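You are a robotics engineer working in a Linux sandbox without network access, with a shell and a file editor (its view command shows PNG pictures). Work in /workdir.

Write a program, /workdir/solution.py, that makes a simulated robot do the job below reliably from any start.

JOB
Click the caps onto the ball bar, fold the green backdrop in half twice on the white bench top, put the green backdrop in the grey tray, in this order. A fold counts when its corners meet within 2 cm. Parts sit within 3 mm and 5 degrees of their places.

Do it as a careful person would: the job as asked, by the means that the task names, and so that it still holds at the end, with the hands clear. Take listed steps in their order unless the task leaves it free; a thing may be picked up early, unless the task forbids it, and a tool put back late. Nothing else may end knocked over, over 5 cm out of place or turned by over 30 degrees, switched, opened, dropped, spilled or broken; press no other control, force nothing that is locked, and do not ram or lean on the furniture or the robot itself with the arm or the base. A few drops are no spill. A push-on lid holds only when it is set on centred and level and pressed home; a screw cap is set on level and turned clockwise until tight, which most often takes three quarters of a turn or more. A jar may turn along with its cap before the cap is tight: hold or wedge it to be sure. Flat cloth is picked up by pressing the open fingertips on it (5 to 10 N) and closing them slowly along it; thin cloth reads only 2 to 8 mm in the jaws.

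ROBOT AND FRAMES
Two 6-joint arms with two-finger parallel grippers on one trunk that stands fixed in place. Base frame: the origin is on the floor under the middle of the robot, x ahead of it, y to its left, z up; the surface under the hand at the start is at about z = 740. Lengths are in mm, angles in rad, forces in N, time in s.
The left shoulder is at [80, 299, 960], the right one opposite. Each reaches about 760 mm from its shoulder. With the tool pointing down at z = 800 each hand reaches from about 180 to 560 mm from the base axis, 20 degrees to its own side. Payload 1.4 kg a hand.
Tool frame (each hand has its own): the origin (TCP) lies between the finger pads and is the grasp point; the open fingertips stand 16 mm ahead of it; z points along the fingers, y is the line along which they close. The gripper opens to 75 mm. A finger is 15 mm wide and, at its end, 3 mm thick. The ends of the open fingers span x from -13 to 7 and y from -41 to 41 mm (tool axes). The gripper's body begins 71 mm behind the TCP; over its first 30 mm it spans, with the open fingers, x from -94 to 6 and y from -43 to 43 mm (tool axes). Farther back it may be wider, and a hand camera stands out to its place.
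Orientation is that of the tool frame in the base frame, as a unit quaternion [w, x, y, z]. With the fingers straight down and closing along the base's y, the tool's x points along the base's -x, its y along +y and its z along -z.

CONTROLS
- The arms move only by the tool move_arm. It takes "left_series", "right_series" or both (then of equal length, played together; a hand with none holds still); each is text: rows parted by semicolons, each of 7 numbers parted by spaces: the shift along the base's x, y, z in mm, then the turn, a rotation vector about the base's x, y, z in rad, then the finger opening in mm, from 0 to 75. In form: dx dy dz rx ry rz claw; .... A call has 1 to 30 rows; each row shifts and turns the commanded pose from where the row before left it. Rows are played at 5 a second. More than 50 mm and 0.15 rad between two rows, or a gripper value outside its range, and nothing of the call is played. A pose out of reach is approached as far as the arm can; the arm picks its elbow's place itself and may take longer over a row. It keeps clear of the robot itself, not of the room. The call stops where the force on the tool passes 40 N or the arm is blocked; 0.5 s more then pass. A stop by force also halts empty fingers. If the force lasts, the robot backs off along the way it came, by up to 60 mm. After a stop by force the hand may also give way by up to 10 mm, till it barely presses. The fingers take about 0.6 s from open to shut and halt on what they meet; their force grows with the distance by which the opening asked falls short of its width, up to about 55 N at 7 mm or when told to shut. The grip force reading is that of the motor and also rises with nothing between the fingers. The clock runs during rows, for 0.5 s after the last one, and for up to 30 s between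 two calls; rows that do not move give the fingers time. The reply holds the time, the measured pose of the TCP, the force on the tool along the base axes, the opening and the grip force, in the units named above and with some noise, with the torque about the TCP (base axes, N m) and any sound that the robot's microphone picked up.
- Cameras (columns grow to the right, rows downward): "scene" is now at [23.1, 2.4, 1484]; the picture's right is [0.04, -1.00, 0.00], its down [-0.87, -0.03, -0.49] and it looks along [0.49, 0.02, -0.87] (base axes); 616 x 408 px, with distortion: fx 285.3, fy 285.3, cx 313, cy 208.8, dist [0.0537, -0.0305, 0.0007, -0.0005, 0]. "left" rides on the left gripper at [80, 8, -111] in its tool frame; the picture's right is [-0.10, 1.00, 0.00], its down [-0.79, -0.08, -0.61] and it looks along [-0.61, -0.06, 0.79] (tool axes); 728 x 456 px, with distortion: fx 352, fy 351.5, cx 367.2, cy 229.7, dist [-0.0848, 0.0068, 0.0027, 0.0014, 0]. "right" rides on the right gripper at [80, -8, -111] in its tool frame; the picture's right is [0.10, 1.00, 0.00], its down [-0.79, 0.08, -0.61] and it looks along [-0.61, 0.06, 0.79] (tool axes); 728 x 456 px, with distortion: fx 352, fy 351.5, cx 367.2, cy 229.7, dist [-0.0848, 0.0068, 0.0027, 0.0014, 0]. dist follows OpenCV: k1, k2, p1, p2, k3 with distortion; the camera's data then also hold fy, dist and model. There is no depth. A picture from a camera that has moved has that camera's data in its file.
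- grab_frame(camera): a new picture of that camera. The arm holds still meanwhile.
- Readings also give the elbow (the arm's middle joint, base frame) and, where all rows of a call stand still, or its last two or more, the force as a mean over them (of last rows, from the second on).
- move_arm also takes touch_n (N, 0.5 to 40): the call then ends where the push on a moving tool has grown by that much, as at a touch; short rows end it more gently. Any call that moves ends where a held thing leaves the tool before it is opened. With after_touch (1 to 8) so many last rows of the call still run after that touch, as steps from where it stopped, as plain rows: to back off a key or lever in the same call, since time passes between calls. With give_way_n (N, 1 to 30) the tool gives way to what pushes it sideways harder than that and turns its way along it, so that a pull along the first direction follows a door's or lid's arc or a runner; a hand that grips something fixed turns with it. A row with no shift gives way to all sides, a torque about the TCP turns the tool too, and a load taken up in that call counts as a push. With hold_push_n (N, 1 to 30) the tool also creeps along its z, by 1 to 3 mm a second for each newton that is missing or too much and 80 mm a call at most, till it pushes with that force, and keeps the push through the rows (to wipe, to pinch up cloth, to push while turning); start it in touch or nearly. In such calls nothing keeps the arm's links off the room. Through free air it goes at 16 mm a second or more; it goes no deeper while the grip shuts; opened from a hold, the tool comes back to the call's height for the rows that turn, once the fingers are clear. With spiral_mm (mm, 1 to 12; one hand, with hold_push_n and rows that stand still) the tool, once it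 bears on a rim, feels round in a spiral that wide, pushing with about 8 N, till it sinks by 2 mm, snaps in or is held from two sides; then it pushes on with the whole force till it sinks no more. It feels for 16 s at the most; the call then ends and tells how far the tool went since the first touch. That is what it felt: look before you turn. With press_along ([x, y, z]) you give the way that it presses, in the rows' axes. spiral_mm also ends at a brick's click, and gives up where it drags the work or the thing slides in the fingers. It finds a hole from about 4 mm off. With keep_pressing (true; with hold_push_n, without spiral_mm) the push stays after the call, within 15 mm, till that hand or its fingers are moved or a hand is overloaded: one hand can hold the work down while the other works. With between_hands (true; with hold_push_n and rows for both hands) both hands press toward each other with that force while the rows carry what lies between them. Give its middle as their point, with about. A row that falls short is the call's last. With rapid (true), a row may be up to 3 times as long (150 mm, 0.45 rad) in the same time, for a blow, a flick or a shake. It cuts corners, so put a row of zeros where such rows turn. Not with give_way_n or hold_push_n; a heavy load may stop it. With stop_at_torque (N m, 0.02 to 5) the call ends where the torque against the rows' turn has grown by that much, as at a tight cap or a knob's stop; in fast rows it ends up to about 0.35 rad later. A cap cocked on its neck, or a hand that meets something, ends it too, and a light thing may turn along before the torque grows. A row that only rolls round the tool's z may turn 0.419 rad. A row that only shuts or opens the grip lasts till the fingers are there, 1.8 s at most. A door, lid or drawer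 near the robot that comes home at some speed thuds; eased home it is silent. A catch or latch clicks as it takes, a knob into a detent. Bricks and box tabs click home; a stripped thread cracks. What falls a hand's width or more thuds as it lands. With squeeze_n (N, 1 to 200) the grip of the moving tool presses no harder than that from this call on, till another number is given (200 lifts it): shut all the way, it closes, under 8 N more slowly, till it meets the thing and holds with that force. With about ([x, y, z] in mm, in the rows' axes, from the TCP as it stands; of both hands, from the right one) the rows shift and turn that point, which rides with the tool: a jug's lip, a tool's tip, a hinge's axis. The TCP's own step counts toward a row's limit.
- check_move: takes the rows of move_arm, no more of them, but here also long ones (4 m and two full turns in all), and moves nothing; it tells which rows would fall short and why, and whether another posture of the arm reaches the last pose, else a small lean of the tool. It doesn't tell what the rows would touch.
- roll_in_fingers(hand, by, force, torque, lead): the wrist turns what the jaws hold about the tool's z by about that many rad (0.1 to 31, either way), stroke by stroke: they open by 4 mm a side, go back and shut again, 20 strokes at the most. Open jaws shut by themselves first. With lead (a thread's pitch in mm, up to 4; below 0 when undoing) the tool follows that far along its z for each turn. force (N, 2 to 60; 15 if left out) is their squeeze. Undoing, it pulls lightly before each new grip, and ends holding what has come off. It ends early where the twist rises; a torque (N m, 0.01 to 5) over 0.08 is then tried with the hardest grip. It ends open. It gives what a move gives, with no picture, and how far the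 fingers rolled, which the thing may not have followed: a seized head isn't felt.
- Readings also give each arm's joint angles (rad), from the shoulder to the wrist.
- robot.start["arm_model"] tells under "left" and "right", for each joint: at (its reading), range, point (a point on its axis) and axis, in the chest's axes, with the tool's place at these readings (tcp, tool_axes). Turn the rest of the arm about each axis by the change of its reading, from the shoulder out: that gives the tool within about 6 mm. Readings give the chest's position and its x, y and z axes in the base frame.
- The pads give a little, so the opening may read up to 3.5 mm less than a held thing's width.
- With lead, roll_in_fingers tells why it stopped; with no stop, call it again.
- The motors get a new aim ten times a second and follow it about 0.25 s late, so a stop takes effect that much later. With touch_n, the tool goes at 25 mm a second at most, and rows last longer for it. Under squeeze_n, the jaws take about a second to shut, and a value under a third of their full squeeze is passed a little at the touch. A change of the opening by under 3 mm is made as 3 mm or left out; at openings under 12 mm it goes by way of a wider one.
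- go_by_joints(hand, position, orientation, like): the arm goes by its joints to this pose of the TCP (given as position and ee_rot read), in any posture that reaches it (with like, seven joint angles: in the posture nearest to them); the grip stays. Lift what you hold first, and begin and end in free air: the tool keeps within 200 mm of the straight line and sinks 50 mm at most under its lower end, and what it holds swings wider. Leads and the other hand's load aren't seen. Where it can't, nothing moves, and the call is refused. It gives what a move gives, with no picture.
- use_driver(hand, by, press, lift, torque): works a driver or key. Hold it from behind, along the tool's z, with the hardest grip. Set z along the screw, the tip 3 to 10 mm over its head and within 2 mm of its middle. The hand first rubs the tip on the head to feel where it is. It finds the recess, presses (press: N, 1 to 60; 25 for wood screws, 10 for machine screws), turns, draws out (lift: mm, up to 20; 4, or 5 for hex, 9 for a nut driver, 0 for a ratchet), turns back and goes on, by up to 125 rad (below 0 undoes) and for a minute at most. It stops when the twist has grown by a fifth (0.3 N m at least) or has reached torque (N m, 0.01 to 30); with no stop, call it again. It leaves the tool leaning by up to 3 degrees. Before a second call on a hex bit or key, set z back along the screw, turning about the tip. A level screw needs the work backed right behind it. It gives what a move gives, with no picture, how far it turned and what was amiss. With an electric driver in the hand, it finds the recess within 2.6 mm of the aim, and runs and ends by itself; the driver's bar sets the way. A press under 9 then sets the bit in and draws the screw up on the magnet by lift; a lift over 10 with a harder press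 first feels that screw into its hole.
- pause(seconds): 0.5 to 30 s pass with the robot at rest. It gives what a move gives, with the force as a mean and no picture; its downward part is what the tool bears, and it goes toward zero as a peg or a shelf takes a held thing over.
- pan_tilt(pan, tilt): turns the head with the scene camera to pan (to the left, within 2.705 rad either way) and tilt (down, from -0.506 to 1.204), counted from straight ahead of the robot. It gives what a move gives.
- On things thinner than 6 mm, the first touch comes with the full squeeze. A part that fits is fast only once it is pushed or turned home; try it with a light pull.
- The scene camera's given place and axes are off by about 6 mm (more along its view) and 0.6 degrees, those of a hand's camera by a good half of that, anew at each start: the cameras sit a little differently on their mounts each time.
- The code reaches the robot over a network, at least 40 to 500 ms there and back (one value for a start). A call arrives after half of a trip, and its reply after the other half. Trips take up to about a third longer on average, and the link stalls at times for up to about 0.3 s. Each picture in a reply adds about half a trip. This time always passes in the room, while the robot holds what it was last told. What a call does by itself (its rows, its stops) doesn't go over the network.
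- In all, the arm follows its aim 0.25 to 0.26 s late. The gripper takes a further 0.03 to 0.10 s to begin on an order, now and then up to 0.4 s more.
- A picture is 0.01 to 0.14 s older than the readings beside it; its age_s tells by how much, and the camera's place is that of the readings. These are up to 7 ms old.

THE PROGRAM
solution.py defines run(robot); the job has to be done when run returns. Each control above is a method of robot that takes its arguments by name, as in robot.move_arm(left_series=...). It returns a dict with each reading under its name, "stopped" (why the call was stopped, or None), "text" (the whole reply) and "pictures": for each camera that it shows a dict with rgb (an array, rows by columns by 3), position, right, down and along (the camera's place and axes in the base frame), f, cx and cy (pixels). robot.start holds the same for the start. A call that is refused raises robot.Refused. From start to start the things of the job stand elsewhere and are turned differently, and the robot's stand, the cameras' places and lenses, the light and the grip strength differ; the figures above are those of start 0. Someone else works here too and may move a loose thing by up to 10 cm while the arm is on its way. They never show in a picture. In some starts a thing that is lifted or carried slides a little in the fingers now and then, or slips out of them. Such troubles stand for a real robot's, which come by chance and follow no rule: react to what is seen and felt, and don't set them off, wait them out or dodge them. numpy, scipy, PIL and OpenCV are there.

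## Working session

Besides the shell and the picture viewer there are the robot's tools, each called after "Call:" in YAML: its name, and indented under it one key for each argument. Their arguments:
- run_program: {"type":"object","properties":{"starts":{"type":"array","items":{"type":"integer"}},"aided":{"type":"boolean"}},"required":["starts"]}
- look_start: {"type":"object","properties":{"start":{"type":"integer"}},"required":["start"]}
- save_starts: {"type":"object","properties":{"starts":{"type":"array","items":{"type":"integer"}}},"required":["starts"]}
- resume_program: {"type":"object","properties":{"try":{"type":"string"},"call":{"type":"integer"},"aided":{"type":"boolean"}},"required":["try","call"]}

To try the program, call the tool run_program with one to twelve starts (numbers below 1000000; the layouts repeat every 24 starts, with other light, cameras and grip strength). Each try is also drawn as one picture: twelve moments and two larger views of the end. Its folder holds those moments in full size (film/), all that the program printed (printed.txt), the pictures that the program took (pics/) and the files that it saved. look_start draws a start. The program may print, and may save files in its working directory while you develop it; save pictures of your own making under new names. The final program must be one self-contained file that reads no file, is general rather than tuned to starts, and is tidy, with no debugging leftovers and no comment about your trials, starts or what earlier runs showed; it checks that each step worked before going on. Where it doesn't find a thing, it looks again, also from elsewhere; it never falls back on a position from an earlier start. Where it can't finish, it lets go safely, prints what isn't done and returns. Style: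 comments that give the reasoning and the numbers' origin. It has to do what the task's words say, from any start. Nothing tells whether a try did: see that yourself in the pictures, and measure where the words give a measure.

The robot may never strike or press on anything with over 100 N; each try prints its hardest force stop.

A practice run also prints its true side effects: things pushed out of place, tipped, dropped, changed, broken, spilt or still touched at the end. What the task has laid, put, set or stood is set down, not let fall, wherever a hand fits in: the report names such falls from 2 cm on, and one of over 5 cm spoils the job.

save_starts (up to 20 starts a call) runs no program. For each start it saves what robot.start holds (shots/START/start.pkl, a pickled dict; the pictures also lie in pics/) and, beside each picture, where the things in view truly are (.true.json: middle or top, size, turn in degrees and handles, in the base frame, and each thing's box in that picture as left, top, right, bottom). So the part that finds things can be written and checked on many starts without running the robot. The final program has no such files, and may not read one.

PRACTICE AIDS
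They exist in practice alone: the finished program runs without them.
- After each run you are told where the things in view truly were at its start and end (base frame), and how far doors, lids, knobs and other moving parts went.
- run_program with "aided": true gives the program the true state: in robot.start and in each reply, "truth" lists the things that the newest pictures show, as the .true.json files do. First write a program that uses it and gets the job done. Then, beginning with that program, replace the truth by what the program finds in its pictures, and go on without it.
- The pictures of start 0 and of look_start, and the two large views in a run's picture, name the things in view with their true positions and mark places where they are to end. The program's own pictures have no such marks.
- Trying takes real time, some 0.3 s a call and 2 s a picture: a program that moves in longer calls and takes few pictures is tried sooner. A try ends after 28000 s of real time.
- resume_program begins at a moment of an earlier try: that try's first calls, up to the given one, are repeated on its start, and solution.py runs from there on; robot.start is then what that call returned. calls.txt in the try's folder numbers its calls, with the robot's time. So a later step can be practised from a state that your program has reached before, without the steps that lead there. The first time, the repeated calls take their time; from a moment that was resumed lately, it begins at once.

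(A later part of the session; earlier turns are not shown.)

Call:
run_program:
  starts: [240,241,242,243,244,245,246,247,248,249,250,251]

```text
start 240: the program ran to its end; ended at 689 s after 365 calls; force stops 0; side effects: none; picture: runs/222_start240/film.png
truly, at the start (base frame, mm): sphere cap middle [653.0, 451.0, 759.0], turned -31.0 degrees; sphere cap middle [361.0, 394.0, 759.0], turned 169.0 degrees; sphere cap middle [281.0, 362.0, 759.0], turned -144.0 degrees; sphere cap middle [476.0, 379.0, 759.0], turned 149.0 degrees; green backdrop middle [440.0, 44.0, 741.0], its own corners [[278.0, 225.0, 741.0], [296.0, -154.0, 741.0], [604.0, -137.0, 741.0], [582.0, 241.0, 742.0]], 98% lying open; white bench top top [498.0, -295.0, 740.0], turned -90.0 degrees; tray top [412.0, -342.0, 744.0], turned -90.0 degrees; ball bar middle [383.0, 290.0, 771.0], turned -90.0 degrees; grey tray middle [412.0, -342.0, 752.0], turned -90.0 degrees
truly, at the end (base frame, mm): sphere cap middle [278.0, 290.0, 783.0], turned -105.0 degrees; sphere cap middle [418.0, 290.0, 783.0], turned -109.0 degrees; sphere cap middle [488.0, 290.0, 783.0], turned 109.0 degrees; sphere cap middle [348.0, 290.0, 783.0], turned -92.0 degrees; green backdrop middle [432.0, -355.0, 749.0], its own corners [[491.0, -253.0, 745.0], [496.0, -262.0, 753.0], [492.0, -252.0, 750.0], [492.0, -257.0, 747.0]], 25% lying open; white bench top top [498.0, -295.0, 740.0], turned -90.0 degrees; tray top [412.0, -342.0, 744.0], turned -90.0 degrees; ball bar middle [383.0, 290.0, 771.0], turned -90.0 degrees; grey tray middle [412.0, -342.0, 752.0], turned -90.0 degrees

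start 241: the program ran to its end; ended at 316 s after 159 calls; force stops 0; side effects: none; picture: runs/222_start241/film.png
truly, at the start (base frame, mm): sphere cap middle [388.0, 440.0, 759.0], turned -104.0 degrees; sphere cap middle [473.0, 442.0, 759.0], turned -176.0 degrees; sphere cap middle [641.0, 232.0, 759.0], turned 90.0 degrees; sphere cap middle [644.0, 425.0, 759.0], turned -149.0 degrees; green backdrop middle [479.0, 13.0, 741.0], its own corners [[302.0, 180.0, 741.0], [352.0, -196.0, 741.0], [657.0, -154.0, 741.0], [604.0, 221.0, 742.0]], 99% lying open; white bench top top [548.0, -295.0, 740.0], turned -90.0 degrees; tray top [464.0, -370.0, 744.0], turned -88.0 degrees; ball bar middle [433.0, 290.0, 771.0], turned -90.0 degrees
truly, at the end (base frame, mm): sphere cap middle [508.0, 374.0, 765.0], turned 151.0 degrees; sphere cap middle [471.0, 438.0, 759.0], turned 179.0 degrees; sphere cap middle [641.0, 232.0, 759.0], turned 90.0 degrees; sphere cap middle [644.0, 425.0, 759.0], turned -149.0 degrees; green backdrop middle [479.0, 13.0, 741.0], its own corners [[302.0, 180.0, 741.0], [352.0, -196.0, 741.0], [657.0, -154.0, 741.0], [604.0, 221.0, 742.0]], 99% lying open; white bench top top [548.0, -295.0, 740.0], turned -90.0 degrees; tray top [464.0, -370.0, 744.0], turned -88.0 degrees; ball bar middle [430.0, 273.0, 771.0], turned -98.0 degrees; grey tray middle [464.0, -370.0, 752.0], turned -88.0 degrees; hexagon post middle [401.0, -546.0, 776.0], turned -90.0 degrees
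Gave up: there is no room to lay a cap down. Not done: click the caps onto the ball bar; fold the backdrop twice; put the backdrop in the tray

start 242: the program ran to its end; ended at 746 s after 417 calls; force stops 0; side effects: none; picture: runs/222_start242/film.png
truly, at the start (base frame, mm): sphere cap middle [546.0, 408.0, 759.0], turned -100.0 degrees; sphere cap middle [461.0, 503.0, 759.0], turned 75.0 degrees; sphere cap middle [641.0, 464.0, 759.0], turned -38.0 degrees; sphere cap middle [444.0, 432.0, 759.0], turned -157.0 degrees; green backdrop middle [492.0, 82.0, 741.0], its own corners [[313.0, 247.0, 741.0], [368.0, -129.0, 741.0], [673.0, -83.0, 741.0], [615.0, 291.0, 742.0]], 99% lying open; white bench top top [598.0, -245.0, 740.0], turned -90.0 degrees; tray top [565.0, -274.0, 744.0], turned -85.0 degrees; ball bar middle [483.0, 340.0, 771.0], turned -90.0 degrees
truly, at the end (base frame, mm): sphere cap middle [448.0, 340.0, 783.0], turned 66.0 degrees; sphere cap middle [518.0, 340.0, 783.0], turned -105.0 degrees; sphere cap middle [378.0, 340.0, 783.0], turned 127.0 degrees; sphere cap middle [588.0, 340.0, 783.0], turned -132.0 degrees; green backdrop middle [547.0, -286.0, 749.0], its own corners [[608.0, -186.0, 745.0], [612.0, -192.0, 752.0], [609.0, -184.0, 750.0], [609.0, -189.0, 747.0]], 26% lying open; white bench top top [598.0, -245.0, 740.0], turned -90.0 degrees; tray top [565.0, -274.0, 744.0], turned -85.0 degrees; ball bar middle [483.0, 340.0, 771.0], turned -90.0 degrees; hexagon post middle [451.0, -496.0, 776.0], turned -90.0 degrees; grey tray middle [565.0, -274.0, 752.0], turned -85.0 degrees; hexagon post middle [509.0, -496.0, 776.0], turned -90.0 degrees

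start 243: the program ran to its end; ended at 639 s after 363 calls; force stops 0; side effects: none; picture: runs/222_start243/film.png
truly, at the start (base frame, mm): sphere cap middle [516.0, 562.0, 759.0], turned -4.0 degrees; sphere cap middle [274.0, 516.0, 759.0], turned 90.0 degrees; sphere cap middle [376.0, 471.0, 759.0], turned 172.0 degrees; sphere cap middle [659.0, 474.0, 759.0], turned 48.0 degrees; green backdrop middle [440.0, 135.0, 741.0], its own corners [[278.0, 316.0, 741.0], [296.0, -63.0, 741.0], [604.0, -47.0, 741.0], [582.0, 331.0, 742.0]], 98% lying open; white bench top top [548.0, -195.0, 740.0], turned -90.0 degrees; tray top [536.0, -239.0, 744.0], turned -91.0 degrees; ball bar middle [433.0, 390.0, 771.0], turned -90.0 degrees; grey tray middle [536.0, -239.0, 752.0], turned -91.0 degrees
truly, at the end (base frame, mm): sphere cap middle [328.0, 390.0, 783.0], turned 101.0 degrees; sphere cap middle [538.0, 390.0, 783.0], turned -115.0 degrees; sphere cap middle [468.0, 390.0, 783.0], turned 98.0 degrees; sphere cap middle [398.0, 390.0, 783.0], turned 136.0 degrees; green backdrop middle [508.0, -249.0, 749.0], its own corners [[583.0, -158.0, 745.0], [584.0, -165.0, 752.0], [579.0, -155.0, 750.0], [583.0, -162.0, 747.0]], 25% lying open; white bench top top [548.0, -195.0, 740.0], turned -90.0 degrees; tray top [536.0, -239.0, 744.0], turned -91.0 degrees; ball bar middle [433.0, 390.0, 771.0], turned -90.0 degrees; hexagon post middle [401.0, -446.0, 776.0], turned -90.0 degrees; hexagon post middle [459.0, -446.0, 776.0], turned -90.0 degrees; hexagon post middle [517.0, -446.0, 776.0], turned -90.0 degrees; hexagon post middle [401.0, -504.0, 776.0], turned -90.0 degrees; grey tray middle [536.0, -239.0, 752.0], turned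 -91.0 degrees; hexagon post middle [459.0, -504.0, 776.0], turned -90.0 degrees; hexagon post middle [575.0, -446.0, 776.0], turned -90.0 degrees; hexagon post middle [517.0, -504.0, 776.0], turned -90.0 degrees

start 244: the program ran to its end; ended at 798 s after 379 calls; force stops 0; side effects: none; picture: runs/222_start244/film.png
truly, at the start (base frame, mm): sphere cap middle [381.0, 436.0, 759.0], turned -113.0 degrees; sphere cap middle [459.0, 395.0, 759.0], turned 19.0 degrees; sphere cap middle [662.0, 305.0, 759.0], turned 58.0 degrees; sphere cap middle [773.0, 303.0, 759.0], turned 151.0 degrees; green backdrop middle [551.0, 37.0, 741.0], its own corners [[384.0, 213.0, 741.0], [413.0, -165.0, 741.0], [720.0, -139.0, 741.0], [687.0, 237.0, 742.0]], 99% lying open; white bench top top [598.0, -295.0, 740.0], turned -90.0 degrees; tray top [534.0, -341.0, 744.0], turned -90.0 degrees; ball bar middle [483.0, 290.0, 771.0], turned -90.0 degrees
truly, at the end (base frame, mm): sphere cap middle [588.0, 290.0, 783.0], turned -104.0 degrees; sphere cap middle [518.0, 290.0, 783.0], turned -101.0 degrees; sphere cap middle [448.0, 290.0, 783.0], turned -77.0 degrees; sphere cap middle [378.0, 290.0, 783.0], turned -55.0 degrees; green backdrop middle [558.0, -328.0, 748.0], its own corners [[638.0, -243.0, 745.0], [642.0, -253.0, 753.0], [641.0, -243.0, 750.0], [638.0, -246.0, 747.0]], 25% lying open; white bench top top [598.0, -295.0, 740.0], turned -90.0 degrees; tray top [534.0, -341.0, 744.0], turned -90.0 degrees; ball bar middle [483.0, 290.0, 771.0], turned -90.0 degrees; grey tray middle [534.0, -341.0, 752.0], turned -90.0 degrees

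start 245: the program ran to its end; ended at 655 s after 319 calls; force stops 0; side effects: none; picture: runs/222_start245/film.png
truly, at the start (base frame, mm): sphere cap middle [363.0, 367.0, 759.0], turned -75.0 degrees; sphere cap middle [568.0, 369.0, 759.0], turned -92.0 degrees; sphere cap middle [272.0, 385.0, 759.0], turned 87.0 degrees; sphere cap middle [395.0, 459.0, 759.0], turned -61.0 degrees; green backdrop middle [439.0, 30.0, 741.0], its own corners [[249.0, 182.0, 741.0], [330.0, -189.0, 741.0], [631.0, -122.0, 741.0], [546.0, 247.0, 742.0]], 99% lying open; white bench top top [498.0, -295.0, 740.0], turned -90.0 degrees; tray top [395.0, -358.0, 744.0], turned -84.0 degrees; ball bar middle [383.0, 290.0, 771.0], turned -90.0 degrees
truly, at the end (base frame, mm): sphere cap middle [278.0, 290.0, 783.0], turned -50.0 degrees; sphere cap middle [348.0, 290.0, 783.0], turned -83.0 degrees; sphere cap middle [488.0, 290.0, 783.0], turned 97.0 degrees; sphere cap middle [418.0, 290.0, 783.0], turned 118.0 degrees; green backdrop middle [415.0, -354.0, 750.0], its own corners [[469.0, -252.0, 745.0], [477.0, -259.0, 752.0], [473.0, -252.0, 750.0], [469.0, -254.0, 747.0]], 24% lying open; white bench top top [498.0, -295.0, 740.0], turned -90.0 degrees; tray top [395.0, -358.0, 744.0], turned -84.0 degrees; ball bar middle [383.0, 290.0, 771.0], turned -90.0 degrees; grey tray middle [395.0, -358.0, 752.0], turned -84.0 degrees

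start 246: the program ran to its end; ended at 629 s after 362 calls; force stops 0; side effects: none; picture: runs/222_start246/film.png
truly, at the start (base frame, mm): sphere cap middle [308.0, 458.0, 759.0], turned -95.0 degrees; sphere cap middle [675.0, 287.0, 759.0], turned 16.0 degrees; sphere cap middle [237.0, 379.0, 759.0], turned 15.0 degrees; sphere cap middle [537.0, 457.0, 759.0], turned 102.0 degrees; green backdrop middle [433.0, 23.0, 741.0], its own corners [[256.0, 190.0, 741.0], [307.0, -187.0, 741.0], [612.0, -144.0, 741.0], [558.0, 231.0, 742.0]], 99% lying open; white bench top top [498.0, -295.0, 740.0], turned -90.0 degrees; tray top [404.0, -333.0, 744.0], turned -86.0 degrees; ball bar middle [383.0, 290.0, 771.0], turned -90.0 degrees; grey tray middle [404.0, -333.0, 752.0], turned -86.0 degrees
truly, at the end (base frame, mm): sphere cap middle [418.0, 290.0, 783.0], turned 97.0 degrees; sphere cap middle [278.0, 290.0, 783.0], turned 91.0 degrees; sphere cap middle [488.0, 290.0, 783.0], turned -104.0 degrees; sphere cap middle [348.0, 290.0, 783.0], turned 119.0 degrees; green backdrop middle [426.0, -339.0, 748.0], its own corners [[481.0, -235.0, 745.0], [489.0, -243.0, 753.0], [484.0, -234.0, 753.0], [481.0, -238.0, 748.0]], 26% lying open; white bench top top [498.0, -295.0, 740.0], turned -90.0 degrees; tray top [404.0, -333.0, 744.0], turned -86.0 degrees; ball bar middle [383.0, 290.0, 771.0], turned -90.0 degrees; grey tray middle [404.0, -333.0, 752.0], turned -86.0 degrees

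start 247: the program ran to its end; ended at 652 s after 366 calls; force stops 0; side effects: none; picture: runs/222_start247/film.png
truly, at the start (base frame, mm): sphere cap middle [369.0, 407.0, 759.0], turned 150.0 degrees; sphere cap middle [671.0, 347.0, 759.0], turned -40.0 degrees; sphere cap middle [475.0, 358.0, 759.0], turned -75.0 degrees; sphere cap middle [601.0, 382.0, 759.0], turned -87.0 degrees; green backdrop middle [534.0, 26.0, 741.0], its own corners [[373.0, 208.0, 741.0], [389.0, -171.0, 741.0], [697.0, -156.0, 741.0], [677.0, 222.0, 742.0]], 99% lying open; white bench top top [598.0, -295.0, 740.0], turned -90.0 degrees; tray top [553.0, -377.0, 744.0], turned -87.0 degrees; ball bar middle [483.0, 290.0, 771.0], turned -90.0 degrees
truly, at the end (base frame, mm): sphere cap middle [588.0, 290.0, 783.0], turned -106.0 degrees; sphere cap middle [448.0, 290.0, 783.0], turned 50.0 degrees; sphere cap middle [378.0, 290.0, 783.0], turned -82.0 degrees; sphere cap middle [518.0, 290.0, 783.0], turned -3.0 degrees; green backdrop middle [571.0, -367.0, 748.0], its own corners [[637.0, -273.0, 745.0], [643.0, -276.0, 752.0], [642.0, -272.0, 749.0], [636.0, -274.0, 747.0]], 25% lying open; white bench top top [598.0, -295.0, 740.0], turned -90.0 degrees; tray top [553.0, -377.0, 744.0], turned -87.0 degrees; ball bar middle [483.0, 290.0, 771.0], turned -90.0 degrees; grey tray middle [553.0, -377.0, 752.0], turned -87.0 degrees

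start 248: the program ran to its end; ended at 809 s after 417 calls; force stops 0; side effects: none; picture: runs/222_start248/film.png
truly, at the start (base frame, mm): sphere cap middle [396.0, 356.0, 759.0], turned -61.0 degrees; sphere cap middle [517.0, 349.0, 759.0], turned 155.0 degrees; sphere cap middle [564.0, 278.0, 759.0], turned 156.0 degrees; sphere cap middle [723.0, 272.0, 759.0], turned 1.0 degrees; green backdrop middle [544.0, -51.0, 741.0], its own corners [[375.0, 124.0, 741.0], [408.0, -254.0, 741.0], [714.0, -226.0, 741.0], [679.0, 150.0, 742.0]], 99% lying open; white bench top top [648.0, -395.0, 740.0], turned -90.0 degrees; tray top [537.0, -461.0, 744.0], turned -85.0 degrees; ball bar middle [533.0, 190.0, 771.0], turned -90.0 degrees; red reject bin middle [110.0, 561.0, 1010.0], turned 0.0 degrees
truly, at the end (base frame, mm): sphere cap middle [494.0, 195.0, 783.0], turned 175.0 degrees; sphere cap middle [424.0, 192.0, 783.0], turned -116.0 degrees; sphere cap middle [633.0, 200.0, 783.0], turned 115.0 degrees; sphere cap middle [563.0, 198.0, 783.0], turned 112.0 degrees; green backdrop middle [550.0, -473.0, 749.0], its own corners [[596.0, -367.0, 745.0], [601.0, -372.0, 752.0], [598.0, -365.0, 750.0], [596.0, -370.0, 747.0]], 25% lying open; white bench top top [648.0, -395.0, 740.0], turned -90.0 degrees; tray top [537.0, -461.0, 744.0], turned -85.0 degrees; ball bar middle [528.0, 196.0, 771.0], turned -88.0 degrees; red reject bin middle [110.0, 561.0, 1010.0], turned 0.0 degrees

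start 249: the program ran to its end; ended at 756 s after 396 calls; force stops 0; side effects: none; picture: runs/222_start249/film.png
truly, at the start (base frame, mm): sphere cap middle [479.0, 461.0, 759.0], turned -106.0 degrees; sphere cap middle [410.0, 474.0, 759.0], turned -73.0 degrees; sphere cap middle [641.0, 430.0, 759.0], turned 80.0 degrees; sphere cap middle [327.0, 423.0, 759.0], turned 62.0 degrees; green backdrop middle [524.0, 84.0, 741.0], its own corners [[344.0, 247.0, 741.0], [402.0, -128.0, 741.0], [706.0, -79.0, 741.0], [645.0, 294.0, 742.0]], 99% lying open; white bench top top [548.0, -245.0, 740.0], turned -90.0 degrees; tray top [513.0, -323.0, 744.0], turned -87.0 degrees; ball bar middle [433.0, 340.0, 771.0], turned -90.0 degrees; lid middle [0.0, 681.0, 697.0], turned 0.0 degrees
truly, at the end (base frame, mm): sphere cap middle [398.0, 340.0, 783.0], turned 98.0 degrees; sphere cap middle [468.0, 340.0, 783.0], turned -104.0 degrees; sphere cap middle [328.0, 340.0, 783.0], turned -68.0 degrees; sphere cap middle [538.0, 339.0, 783.0], turned -85.0 degrees; green backdrop middle [534.0, -327.0, 748.0], its own corners [[592.0, -226.0, 745.0], [596.0, -230.0, 753.0], [593.0, -224.0, 749.0], [592.0, -228.0, 747.0]], 25% lying open; white bench top top [548.0, -245.0, 740.0], turned -90.0 degrees; tray top [513.0, -323.0, 744.0], turned -87.0 degrees; ball bar middle [433.0, 340.0, 771.0], turned -90.0 degrees; grey tray middle [513.0, -323.0, 752.0], turned -87.0 degrees; hexagon post middle [401.0, -496.0, 776.0], turned -90.0 degrees; hexagon post middle [459.0, -496.0, 776.0], turned -90.0 degrees; hexagon post middle [517.0, -496.0, 776.0], turned -90.0 degrees

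start 250: the program ran to its end; ended at 661 s after 338 calls; force stops 0; side effects: none; picture: runs/222_start250/film.png
truly, at the start (base frame, mm): sphere cap middle [613.0, 347.0, 759.0], turned -86.0 degrees; sphere cap middle [408.0, 371.0, 759.0], turned -10.0 degrees; sphere cap middle [248.0, 357.0, 759.0], turned 78.0 degrees; sphere cap middle [350.0, 429.0, 759.0], turned 177.0 degrees; green backdrop middle [444.0, 21.0, 741.0], its own corners [[277.0, 197.0, 741.0], [306.0, -181.0, 741.0], [613.0, -156.0, 741.0], [580.0, 221.0, 742.0]], 99% lying open; white bench top top [498.0, -295.0, 740.0], turned -90.0 degrees; tray top [436.0, -350.0, 744.0], turned -103.0 degrees; ball bar middle [383.0, 290.0, 771.0], turned -90.0 degrees; grey tray middle [436.0, -350.0, 752.0], turned -103.0 degrees
truly, at the end (base frame, mm): sphere cap middle [348.0, 290.0, 783.0], turned -100.0 degrees; sphere cap middle [278.0, 290.0, 783.0], turned -76.0 degrees; sphere cap middle [488.0, 290.0, 783.0], turned 113.0 degrees; sphere cap middle [418.0, 290.0, 783.0], turned -109.0 degrees; green backdrop middle [451.0, -367.0, 748.0], its own corners [[531.0, -279.0, 745.0], [531.0, -287.0, 754.0], [529.0, -277.0, 750.0], [530.0, -282.0, 747.0]], 25% lying open; white bench top top [498.0, -295.0, 740.0], turned -90.0 degrees; tray top [436.0, -350.0, 744.0], turned -103.0 degrees; ball bar middle [383.0, 290.0, 771.0], turned -90.0 degrees; grey tray middle [436.0, -350.0, 752.0], turned -103.0 degrees

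start 251: the program ran to its end; ended at 833 s after 438 calls; force stops 0; side effects: none; picture: runs/222_start251/film.png
truly, at the start (base frame, mm): sphere cap middle [506.0, 302.0, 765.0], turned -75.0 degrees; sphere cap middle [517.0, 391.0, 759.0], turned 7.0 degrees; sphere cap middle [432.0, 317.0, 759.0], turned 64.0 degrees; green backdrop middle [582.0, -9.0, 741.0], its own corners [[406.0, 158.0, 741.0], [455.0, -218.0, 741.0], [760.0, -177.0, 741.0], [708.0, 198.0, 742.0]], 99% lying open; tray top [524.0, -404.0, 744.0], turned -92.0 degrees; ball bar middle [533.0, 240.0, 771.0], turned -90.0 degrees
truly, at the end (base frame, mm): sphere cap middle [498.0, 240.0, 783.0], turned -89.0 degrees; sphere cap middle [428.0, 240.0, 783.0], turned -110.0 degrees; sphere cap middle [568.0, 241.0, 783.0], turned 104.0 degrees; sphere cap middle [638.0, 241.0, 783.0], turned 126.0 degrees; green backdrop middle [550.0, -422.0, 749.0], its own corners [[616.0, -325.0, 745.0], [618.0, -330.0, 753.0], [616.0, -322.0, 750.0], [616.0, -327.0, 747.0]], 25% lying open; white bench top top [648.0, -345.0, 740.0], turned -90.0 degrees; tray top [524.0, -404.0, 744.0], turned -92.0 degrees; ball bar middle [533.0, 241.0, 771.0], turned -90.0 degrees; grey tray middle [524.0, -404.0, 752.0], turned -92.0 degrees
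```

View /workdir/runs/222_start241/film.png

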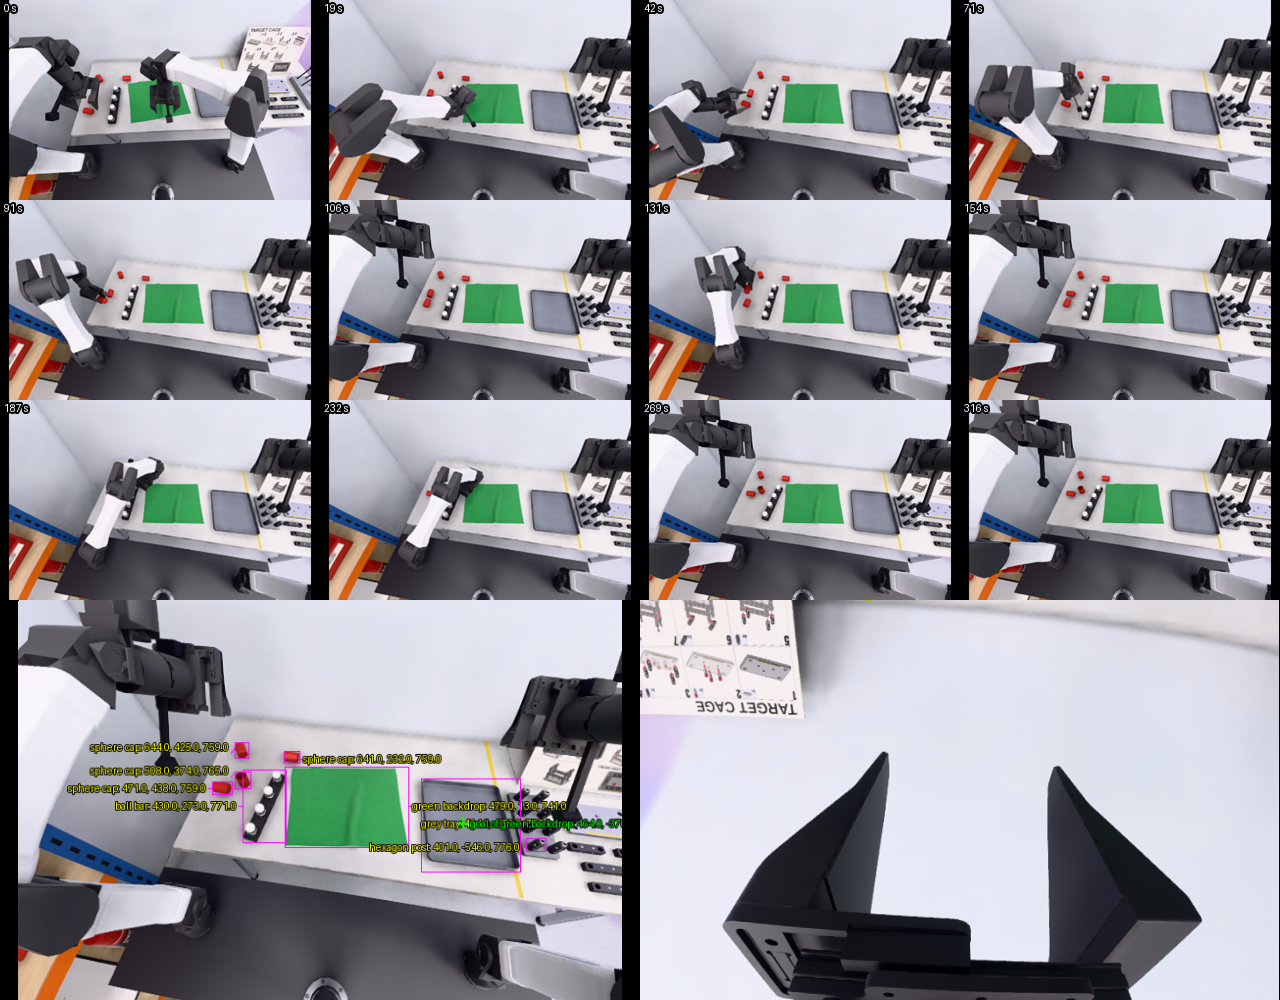

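View /workdir/runs/222_start251/film.png

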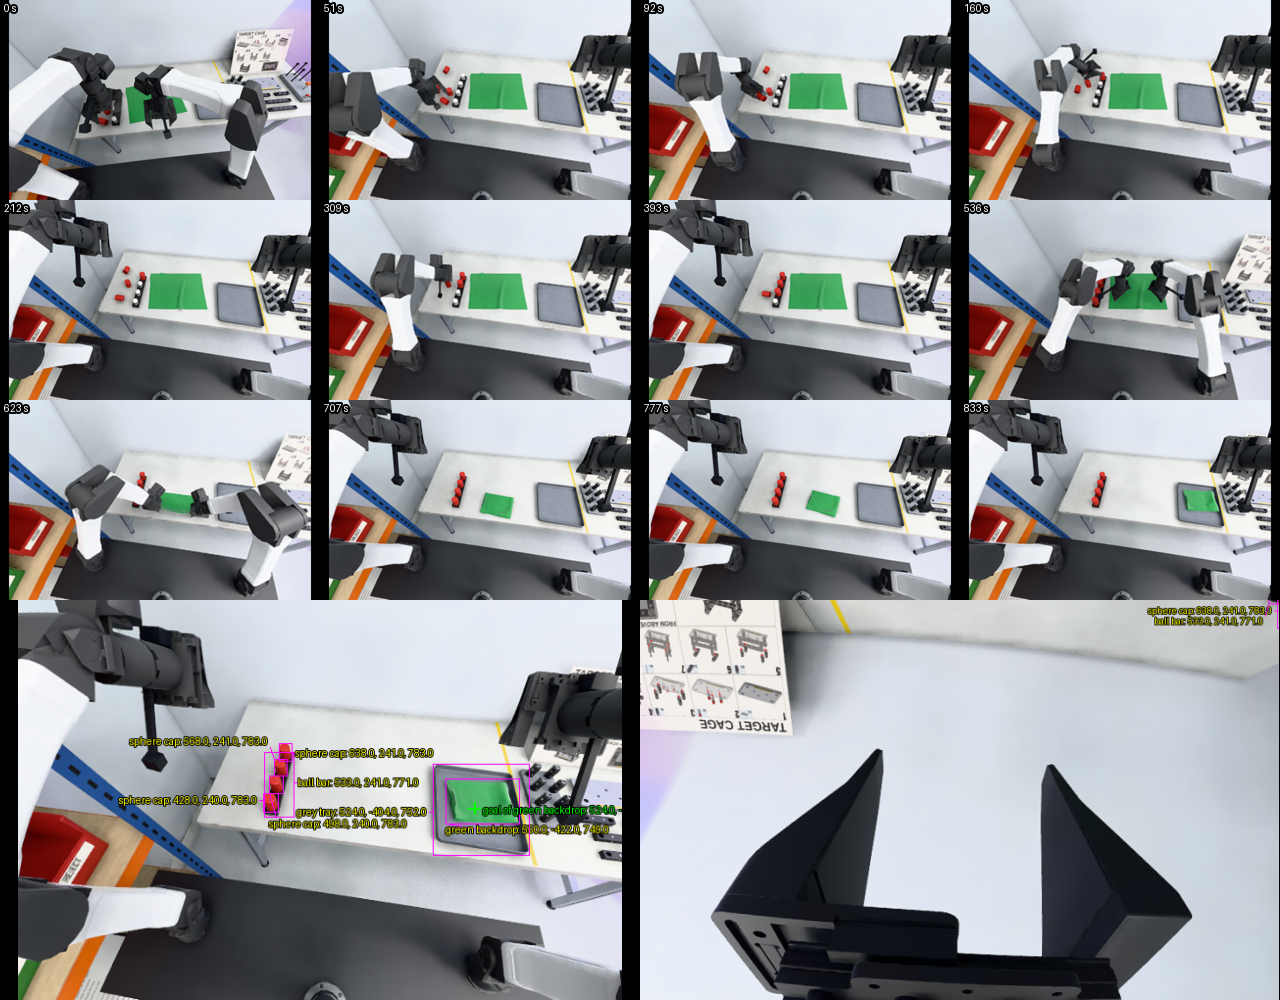

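```bash
cd /workdir && cat src/d_caps.py
```

```text
# --------------------------------------------------------------------------------------
# The caps. They lie on their sides and must go onto the balls open end down, so the hand
# takes each one leaning some 45 degrees along it, and sets it on leaning the other way.
# A cap that lies wrong for that is first laid down somewhere better.
# --------------------------------------------------------------------------------------

CAP_HAND = "left"
CAP_OPENING = 58.0  # 10 mm free on either side of a cap
CAP_WIDTHS = (32.0, 39.5)  # what the jaws read with a cap in them
ASTRIDE = 30.0  # fingertips this far apart wedge a lying cap 12 mm above its axis
OVER_BALL = 58.0  # the cap's rim is then 14 mm above the ball
# A grip is a cap's centre and axis in tool axes. It is made from the angle between the
# cap's axis and the fingers, how far behind the cap's middle the pads take it, and how
# far toward the fingertips.
GRIP_ROWS = grid(np.arange(-180, 180, 5) * DEG, (-16, 0, 8, 16), (1, 5, 10))
GRIP_AXES = np.c_[np.sin(GRIP_ROWS[:, 0]), 0 * GRIP_ROWS[:, 0], np.cos(GRIP_ROWS[:, 0])]
GRIP_CENTRES = np.c_[0 * GRIP_ROWS[:, :2], GRIP_ROWS[:, 2]] + GRIP_ROWS[:, 1:2] * GRIP_AXES
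GRIP_COST = 0.08 * np.abs(GRIP_ROWS[:, 1] - 4) + 0.2 * GRIP_ROWS[:, 2]  # deep and central grips hold best
UPRIGHT_SPINS = np.arange(0, 360, 7.5) * DEG
LYING_SPINS = np.r_[-20:21:5, 160:201:5] * DEG  # 0 and 180 degrees have the jaws level


def grips(rows):
    return GRIP_CENTRES[rows], GRIP_AXES[rows]


def holding_poses(grip, place):
    """Tool poses that put a cap, in this grip or these grips, at a place; one for each spin about its axis."""
    (held_centre, held_axis), (centre, axis) = grip, place
    upright = abs(axis[2]) > 0.7
    spins = (UPRIGHT_SPINS if upright else LYING_SPINS)[:, None]
    level_jaws = unit(np.cross(level(0) if upright else UP, axis))
    jaws = np.cos(spins) * level_jaws + np.sin(spins) * np.cross(axis, level_jaws)
    outer = np.stack([np.cross(jaws, axis), jaws, 0 * jaws + axis], -1)
    across = unit(np.cross([0, 1.0, 0], held_axis))
    inner = np.stack([across, np.cross(held_axis, across), held_axis], -2)
    axes = outer @ inner[..., None, :, :]
    return centre - (axes @ held_centre[..., None, :, None])[..., 0], axes


def holding_pose(grip, place, spin):
    positions, axes = holding_poses(grip, place)
    return positions[spin], axes[spin]


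def way_out(axes):
    """The most upward direction in which the open jaws slide off a cap."""
    jaws = axes[..., 1]
    return unit(UP - jaws * jaws[..., 2:])


def rate_holding(room, grip, place, **spared):
    """Rates holding_poses by their ease there and 60 mm above; 12 mm is as good as any more."""
    position, axes = holding_poses(grip, place)
    rating = np.minimum(room.ease(CAP_HAND, (position, axes), CAP_OPENING, **spared), 12)
    some = rating > 0
    above = position[some] + 60 * way_out(axes[some]), axes[some]
    rating[some] = np.minimum(rating[some], room.ease(CAP_HAND, above, CAP_OPENING, **spared))
    # Of equals, level jaws close without rolling the cap, and a wrist near its middle is stiffest.
    twist = np.abs(inverse(CAP_HAND, position, axes)[0][..., 4:] - JOINT_MIDDLE[4:]).max(-1)
    return rating - 2 * np.abs(axes[..., 2, 1]) - 0.3 * twist


def rate_balls(room, grip, cap=None):
    """{free ball: ratings for setting a cap on it in this grip}

    The hand passes over the near balls on its way to the far ones, so those are served first.
    """
    free = [k for k in (3, 2, 1, 0) if k not in room.capped]
    return {k: np.minimum(rate_holding(room, grip, (room.seat(k), -UP), cap=cap, ball=k), most)
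            for k, most in zip(free, (12, 7, 6.8, 6.6))}


def rate_grips_for_balls(room, cap=None):
    """For each grip, how well it suits the best free ball. The pads must hold the cap's upper half.

    `cap` is the one to be carried, and so no longer in the way by then.
    """
    rating = np.full(len(GRIP_ROWS), -9.0)
    rows = (np.abs(GRIP_ROWS[:, 0]) < 66 * DEG) & (GRIP_ROWS[:, 1] >= 0)
    rating[rows] = np.max([r.max(1) for r in rate_balls(room, grips(rows), cap).values()], 0)
    return rating


def perched_on(room, cap):
    """The free ball that a cap rests on, if any."""
    return next((k for k in range(4) if np.linalg.norm((cap[0] - room.seat(k))[:2]) < 12), None)


def find_perched(view, room, ball):
    """A cap that rests on a ball, as high as the rim lets it or lower; None if there is none."""
    cap, contrast = match_cap(view, [(room.seat(ball) + h * UP, -UP) for h in range(0, 40, 4)], 3)
    return cap if contrast > 0.55 else None


def survey_caps(rig):
    """Lists the loose caps from the scene camera, turning the head if some are missing."""
    room = rig.room
    rig.go_home(*SIDE)
    for pan, tilt in HEAD_TURNS:
        rig.turn_head(pan, tilt)
        view = rig.look("scene")
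        track_bar(rig, view)
        room.caps = [cap for cap in (find_perched(view, room, k) for k in range(4) if k not in room.capped) if cap]
        known = room.caps + [(room.seat(k), UP) for k in room.capped]
        view.hidden = view.cover([cap_body(*cap) for cap in known], grow=2)
        left = view.red & ~view.hidden
        while left.any():
            _, labels, stats, middles = cv2.connectedComponentsWithStats(left.astype(np.uint8))
            k = 1 + stats[1:, cv2.CC_STAT_AREA].argmax()
            if stats[k, cv2.CC_STAT_AREA] < 20:  # the farthest caps cover about 100 px
                break
            near = view.on_plane(middles[k], LYING_Z)
            cap = find_cap(view, near, 36) if room.inside_bench(near) > -5 else None
            found = labels == k if cap is None else view.cover([cap_body(*cap)], grow=2)
            if cap is not None:
                room.caps.append(cap)
                view.hidden |= found
            left &= ~(found if (left & found).any() else labels == k)
        if len(room.caps) + len(room.capped) >= 4:
            return


def cap_view(rig):
    """A picture from the hand that also refreshes the calibration, with seated caps masked out."""
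    room = rig.room
    view = rig.look(CAP_HAND)
    unsure = [k for k in (perched_on(room, cap) for cap in room.caps) if k is not None]
    rig.calibration.see_bar(view, room.capped, unsure)
    view.pose = rig.calibration.camera_pose(view)  # what counts is the cap's place as the arm reckons it
    return view


def find_again(view, room, cap, reach):
    """The same cap in a new view, with its open end kept; None if it has gone."""
    ball = perched_on(room, cap)
    seen = find_cap(view, cap[0], reach) if ball is None else find_perched(view, room, ball)
    if seen is None:
        return None
    if ball is not None:
        return fit_cap(view, seen, np.eye(6)[:5], [3, 3, 5, 0.15, 0.15])[0]
    return seen[0], seen[1] * (1 if seen[1] @ cap[1] >= 0 else -1)


def inspect_cap(rig, cap):
    """Looks at a cap's end from close by. Gives the cap with its axis toward the open end, or None."""
    room, arm = rig.room, rig.arms[CAP_HAND]
    (positions, axes), eyes = viewpoints(rig, CAP_HAND, cap[0], (220, 300))
    if not len(eyes):
        return None
    sights = eyes - cap[0]
    free = np.min([room.distance(cap[0] + t * unit(sights), cap=cap, ball=perched_on(room, cap))
                   for t in (30, 50, 75)], 0)
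    merit = np.minimum(np.abs(unit(sights) @ cap[1]), 0.72) - np.linalg.norm(sights, axis=1) / 2000 - (free < 18) \
        - 0.05 * np.linalg.norm(arm.angles((positions, axes)) - JOINT_MIDDLE, axis=1)
    vote, seen = 0.0, None
    for _ in range(3):
        k = merit.argmax()
        merit -= np.linalg.norm(eyes - eyes[k], axis=1) < 80  # a second look is from elsewhere
        rig.travel(CAP_HAND, (positions[k], axes[k]), CAP_OPENING)
        view = cap_view(rig)
        again = find_again(view, room, seen or cap, 30)
        if again is None:
            continue
        seen = again
        outward, squareness, brightness = end_brightness(view, seen)
        # Seen at 0.45 or more squarely, closed ends measure over 0.9 and open ones under 0.8.
        vote += (outward @ seen[1]) * np.clip(0.85 - brightness, -0.12, 0.2) * np.clip(squareness - 0.25, 0, 0.3) / 0.3
        P("  inspect", seen, view.cap_fit if hasattr(view, "cap_fit") else 0, squareness, brightness, vote)  #DEV
        if abs(vote) > 0.08:
            break
    return seen and (seen[0], seen[1] * (1 if vote >= 0 else -1))


def holds_cap(rig):
    arm = rig.arms[CAP_HAND]
    return arm.opening == 0 and CAP_WIDTHS[0] < arm.width < CAP_WIDTHS[1]


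def choose_grip(room, cap):
    """The grip and spin in which to take a cap, if possible straight to a ball, and their rating."""
    picks = rate_holding(room, (GRIP_CENTRES, GRIP_AXES), cap, cap=cap, ball=perched_on(room, cap))
    direct = np.minimum(picks.max(1), rate_grips_for_balls(room, cap))
    # For laying the cap down again, fingers square to it leave the most choice.
    rating = direct if direct.max() > 4.5 else picks.max(1) - 2 * np.abs(GRIP_AXES[:, 2])
    row = (rating - GRIP_COST).argmax()
    P("  take", GRIP_ROWS[row] / [DEG, 1, 1], "direct", direct.max(), "pick", picks[row].max(), picks.max())  #DEV
    return grips(row), picks[row].argmax(), picks[row].max()


def ease_to(rig, pose):
    """Moves on slowly and trims the pose. A nearly straight arm is not trimmed: it would answer
    with jumps of a cm or two, which knock a cap away."""
    steady = rig.arms[CAP_HAND].angles(pose)[2] > STRAIGHT_ELBOW + 0.5
    rig.line(CAP_HAND, pose, step=6 if steady else 3)
    if steady:
        rig.settle(CAP_HAND, pose, within=2.5)


def take_cap(rig, cap):
    """Picks a cap up. Gives the grip, or None."""
    room, arm = rig.room, rig.arms[CAP_HAND]
    grip, spin, rating = choose_grip(room, cap)
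    if rating < 4.5 and (shove_cap(rig, cap) or rating < 1):
        return None
    pose = holding_pose(grip, cap, spin)
    out = way_out(pose[1])
    rig.travel(CAP_HAND, shifted(pose, 60 * out), CAP_OPENING)
    rig.line(CAP_HAND, shifted(pose, 45 * out), step=8)
    seen = find_again(cap_view(rig), room, cap, 15)
    P("  above", seen and seen[0] - cap[0], seen and seen[1] @ cap[1])  #DEV
    if seen is None or np.linalg.norm(seen[0] - cap[0]) > 14 or seen[1] @ cap[1] < np.cos(12 * DEG):
        return None
    pose = holding_pose(grip, seen, spin)
    for height in (30, 6):
        ease_to(rig, shifted(pose, height * out))
    rig.line(CAP_HAND, pose, step=3)
    capst(rig, "  at")  #DEV
    rig.grip({CAP_HAND: 0}, rows=1)
    if not holds_cap(rig):
        rig.grip({CAP_HAND: CAP_OPENING}, rows=1)
    else:
        room.caps = [other for other in room.caps if other is not cap]
    rig.line(CAP_HAND, shifted(arm.target, 12 * out), shifted(pose, 60 * out), step=10)
    return grip if holds_cap(rig) else None


def plan_roll(room, cap, way):
    """A stroke of the shut fingers that rolls a cap this way: (first pose, last pose, opening, push), or None."""
    centre, axis = cap
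    # The fingertips start behind the cap and as far below its crest as the reach allows.
    behind, along, height = grid(np.arange(6, 35, 4), (-12, 0, 12), np.arange(20, 37, 2)).T
    tips = raised(centre, BENCH_Z) - behind[:, None] * way + along[:, None] * axis + height[:, None] * UP
    turns = grid(heading(centre - arm_root(CAP_HAND)) + np.array([-10, 0, 10]) * DEG, np.arange(30, 71, 4) * DEG,
                 np.arange(-90, 91, 30) * DEG)
    axes = np.array([tool_axes(yaw, lean) @ turn_about(2, roll) for yaw, lean, roll in turns])
    corners = axes @ np.array([[-7, -3, 16], [-7, 3, 16], [7, -3, 16], [7, 3, 16.0]]).T
    lowest = corners[np.arange(len(axes)), :, corners[:, 2].argmin(1)]
    positions, axes = (tips[:, None] - lowest).reshape(-1, 3), np.tile(axes, (len(tips), 1, 1))
    ease = room.ease(CAP_HAND, (positions, axes), 0)
    for shift in (30 * way, 60 * way):
        some = ease > 0
        ease[some] = np.minimum(ease[some], room.ease(CAP_HAND, (positions[some] + shift, axes[some]), 0, cap=cap))
    cost = np.repeat(0.7 * height + 0.15 * np.abs(along), len(turns))
    k = np.where(ease > 1, np.minimum(ease, 4) - cost, -np.inf).argmax()
    P("  roll", way, ease[k], behind[k // len(turns)], along[k // len(turns)], height[k // len(turns)], turns[k % len(turns)] / DEG)  #DEV
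    return ((positions[k], axes[k]), (positions[k] + 60 * way, axes[k]), 0, 0) if ease[k] > 1 else None


def plan_slide(room, cap, way):
    """A stroke, as from plan_roll, that slides a cap along its axis under fingertips pressed astride it.

    They stand higher than for a grip, so the hand can lean more and reach some 15 mm farther.
    """
    tips = cap[0] + 13 * way + np.sqrt(CAP_RADIUS ** 2 - (ASTRIDE / 2) ** 2) * UP
    # (The jaws' turn from square to the cap, the first lean, and how much of it is given up on the way.)
    turns = grid(np.r_[-20:21:5, 160:201:5], np.arange(-60, 65, 2), (0, 8)) * DEG
    strokes = [[on_tips(tips + 45 * t * way, tool_axes(heading(way) + skew, lean - t * less), ASTRIDE)
                for skew, lean, less in turns] for t in (0, 0.5, 1)]
    ease = np.min([room.ease(CAP_HAND, tuple(map(np.array, zip(*poses))), ASTRIDE, cap=cap) for poses in strokes], 0)
    k = (np.minimum(ease, 8) - 10 * np.abs(np.sin(turns[:, 0])) - np.abs(turns[:, 1])).argmax()
    P("  slide", way, ease[k], turns[k] / DEG)  #DEV
    return (strokes[0][k], strokes[-1][k], ASTRIDE, 3) if ease[k] > -4 else None


def plan_shove(room, cap):
    """The stroke that leaves a cap easiest to take and nearest to the middle of the arm's reach, or None."""
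    centre, axis = cap
    lying = abs(axis[2]) < 0.7
    across = unit(np.cross(UP, axis)) if lying else level(heading(centre - arm_root(CAP_HAND)))
    choices = []
    for plan, line in [(plan_roll, across)] + [(plan_slide, level(heading(axis)))] * int(lying):
        for way in (line, -line):
            later = centre + 45 * way
            before, after = (abs(np.linalg.norm((spot - arm_root(CAP_HAND))[:2]) - 450) for spot in (centre, later))
            room_left = room.inside_bench(centre + 80 * way) > 25 and room.distance(later, cap=cap) > CAP_RADIUS + 4
            if room_left and after < before + 10:
                rating = rate_holding(room, (GRIP_CENTRES, GRIP_AXES), (later, axis), cap=cap).max()
                choices.append((rating - 0.2 * after, plan, way))
    P("  shove", [(round(c[0], 1), c[1].__name__, c[2][:2]) for c in choices])  #DEV
    choices.sort(key=lambda choice: -choice[0])
    return next(filter(None, (plan(room, cap, way) for _, plan, way in choices)), None)


def shove_cap(rig, cap):
    """Moves a cap that is hard to reach. False if there is no way to."""
    stroke = plan_shove(rig.room, cap)
    if stroke is None:
        return False
    arm, (first, last, opening, push) = rig.arms[CAP_HAND], stroke
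    rig.travel(CAP_HAND, shifted(first, 45 * UP), opening)
    ease_to(rig, shifted(first, 20 * UP))
    rig.line(CAP_HAND, first, step=3)
    capst(rig, "  hook")  #DEV
    rig.look(CAP_HAND)  #DEV
    steps = [(0, 0.3), (0, 0.6), *((t, 1) for t in np.linspace(0, 1, 21)), (1, 1), (1, 0.5)]  # slowly, or it runs on
    rig.play({CAP_HAND: [arm.step_to(arm.angles(blend(first, last, t)), opening, arm.give(-share * push * UP))
                         for t, share in steps]})
    rig.look(CAP_HAND)  #DEV
    capst(rig, "  shoved")  #DEV
    rig.line(CAP_HAND, shifted(last, 50 * UP), step=10)
    return True


def see_grip(rig, view, grip):
    """The grip as a picture shows it. Between the pads, a cap can slide two ways and turn one."""
    position, axes = rig.calibration.tool_pose(CAP_HAND, view.q, view.pull)
    ways = [np.r_[axes[:, k], 0, 0, 0] for k in range(3)] + [np.r_[0, 0, 0, axes[:, 1]]]
    (centre, axis), share = fit_cap(view, (position + axes @ grip[0], axes @ grip[1]), ways, [4, 0.7, 4, 4 * DEG])
    outward, squareness, brightness = end_brightness(view, (centre, axis))
    seen = (centre - position) @ axes, axis @ axes
    P("  grip", seen[0] - grip[0], (np.arctan2(seen[1][0], seen[1][2]) - np.arctan2(grip[1][0], grip[1][2])) / DEG, share, squareness, brightness)  #DEV
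    if share < 0.35:
        return grip
    if squareness > 0.7 and brightness < 0.7:  # plainly the open end
        return seen[0], outward @ axes
    return seen


def choose_resting_place(room, grip, near):
    """Where to lay the held cap, and with which spin, so that it can be taken straight to a ball.

    Failing that, it goes where it can be gripped squarely, since that grip can turn it any way.
    """
    plain = (GRIP_ROWS[:, 1] > 0) & (GRIP_ROWS[:, 2] == 1)
    worth = np.where(np.abs(GRIP_AXES[:, 2]) < 0.01, 4, rate_grips_for_balls(room) * (np.abs(GRIP_AXES[:, 0]) > 0.6))
    rows = plain & (worth > 3)
    spots = from_frame(room.frame, grid(np.arange(-120, 200, 40), (150, 115, 80, -100, -150), [LYING_Z + 3]))
    spots = spots[room.distance(spots) > 48]
    on_cloth = in_frame(room.frame, spots)[:, 1] < 0  # a last resort: the fingers may ruck it
    best = (0, None, None)
    for k in np.argsort(np.linalg.norm(spots - near, axis=1) + 1000 * on_cloth):
        if best[0] > (3.9 if on_cloth[k] else min(8, worth.max() - 1)):
            break
        for angle in np.arange(0, 360, 22.5) * DEG:
            place = spots[k], level(angle)
            rating = rate_holding(room, grip, place)
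            if rating.max() > best[0]:
                onward = np.minimum(rate_holding(room, grips(rows), (spots[k] - 3 * UP, place[1])).max(1), worth[rows])
                merit = min(rating.max(), max(onward.max(), 1))
                best = max(best, (merit, place, rating.argmax()), key=lambda choice: choice[0])
    P("  lay", best)  #DEV
    return best[1:]


def lay_cap_down(rig, grip):
    room, arm = rig.room, rig.arms[CAP_HAND]
    place, spin = choose_resting_place(room, grip, arm.pose[0])
    if place is None:
        raise Failure("there is no room to lay a cap down")
    pose = holding_pose(grip, place, spin)
    out = way_out(pose[1])
    rig.travel(CAP_HAND, shifted(pose, 60 * out), held=grip[0])
    rig.line(CAP_HAND, shifted(pose, 20 * out), shifted(pose, -5 * out), step=6)
    rig.grip({CAP_HAND: CAP_OPENING}, rows=1)
    capst(rig, "  laid")  #DEV
    rig.line(CAP_HAND, shifted(pose, 60 * out), step=8)
    room.caps.append(place)


def press_home(rig, pose):
    """Lowers the held cap over a ball and pushes ever harder until it clicks. True if it is home."""
    arm, clicks = rig.arms[CAP_HAND], rig.clicks
    try:
        rig.line(CAP_HAND, shifted(pose, 22 * UP), step=4)
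        capst(rig, "  half")  #DEV
        if arm.pose[0][2] > pose[0][2] + 36:  # the rim stands on the ball
            return False
        rig.line(CAP_HAND, pose, step=4)
        for force in (8, 14, 19, 24, 29, 34):  # caps click at about 15 N
            rig.play({CAP_HAND: [arm.step_to(arm.goal, 0, arm.give(-force * UP))] + [np.zeros(7)] * 2})
            if rig.clicks > clicks or arm.pose[0][2] < pose[0][2] - 14:
                break
        rig.play({CAP_HAND: [arm.step_to(arm.goal, 0, arm.give(-share * force * UP)) for share in (0.6, 0.3, 0)]})
        capst(rig, "  F%d" % force)  #DEV
    except Stopped:
        pass  # that ends the push too; what counts is the click
    return rig.clicks > clicks


def click_cap(rig, grip, ball, spin):
    """Sets the held cap on a ball. If it will not click, it is lifted off again."""
    room = rig.room
    pose = holding_pose(grip, (room.seat(ball), -UP), spin)
    rig.travel(CAP_HAND, shifted(pose, (OVER_BALL + 10) * UP), held=grip[0])
    for _ in range(3):
        view = rig.look(CAP_HAND)
        track_bar(rig, view)
        view.pose = rig.calibration.camera_pose(view)
        grip = see_grip(rig, view, grip)
        before, pose = pose, holding_pose(grip, (room.seat(ball), -UP), spin)
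        P("  over", ball, getattr(view, "bar_fit", 0), pose[0] - before[0])  #DEV
        if np.linalg.norm(pose[0] - before[0]) > 25 or rate_balls(room, grip)[ball][spin] < 0 or not holds_cap(rig):
            return grip  # the bar or the cap has moved: plan again
        rig.line(CAP_HAND, shifted(pose, OVER_BALL * UP), step=6)
        rig.settle(CAP_HAND, shifted(pose, OVER_BALL * UP), within=1.8)
        capst(rig, "  over")  #DEV
        clicked = press_home(rig, pose)
        rig.calibration.loosen("bar", [2, 2, 1 * DEG])
        if clicked:  # the bar is loose, and would come up with the cap
            room.capped.add(ball)
            rig.grip({CAP_HAND: CAP_OPENING}, rows=1)
        rig.line(CAP_HAND, shifted(pose, (OVER_BALL + 10) * UP), step=8)
        rig.anchor(CAP_HAND)
        if clicked:
            return None
    lay_cap_down(rig, grip)


def click_caps(rig):
    room, grip, tried, stops = rig.room, None, [], 0
    for _ in range(40):
        if stops > 6:
            break
        try:
            if holds_cap(rig):
                grip = see_grip(rig, cap_view(rig), grip)
                ratings = rate_balls(room, grip)
                ball = max(ratings, key=lambda k: ratings[k].max())
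                if ratings[ball].max() > 2:
                    grip = click_cap(rig, grip, ball, ratings[ball].argmax())
                else:
                    lay_cap_down(rig, grip)
                continue
            survey_caps(rig)
            P("survey", rig.reply["time"], room.capped, [c[0].round().tolist() for c in room.caps], rig.calibration.bar)  #DEV
            if len(room.capped) == 4:
                return
            if not room.caps:
                raise Failure("a cap is missing")
            # Near caps first, as they are in the way of the far ones; those that gave trouble last.
            cap = min(room.caps, key=lambda c: np.linalg.norm(c[0] - arm_root(CAP_HAND))
                      + 200 * sum(np.linalg.norm(c[0] - spot) < 20 for spot in tried))
            tried.append(cap[0])
            seen = inspect_cap(rig, cap)
            if seen is not None:
                room.caps = [seen if other is cap else other for other in room.caps]
                grip = take_cap(rig, seen)
        except Stopped:
            P("STOPPED", __import__("sys").exc_info()[1])  #DEV
            stops += 1
            rig.back_off(CAP_HAND)
    raise Failure("not all caps would click on")
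```

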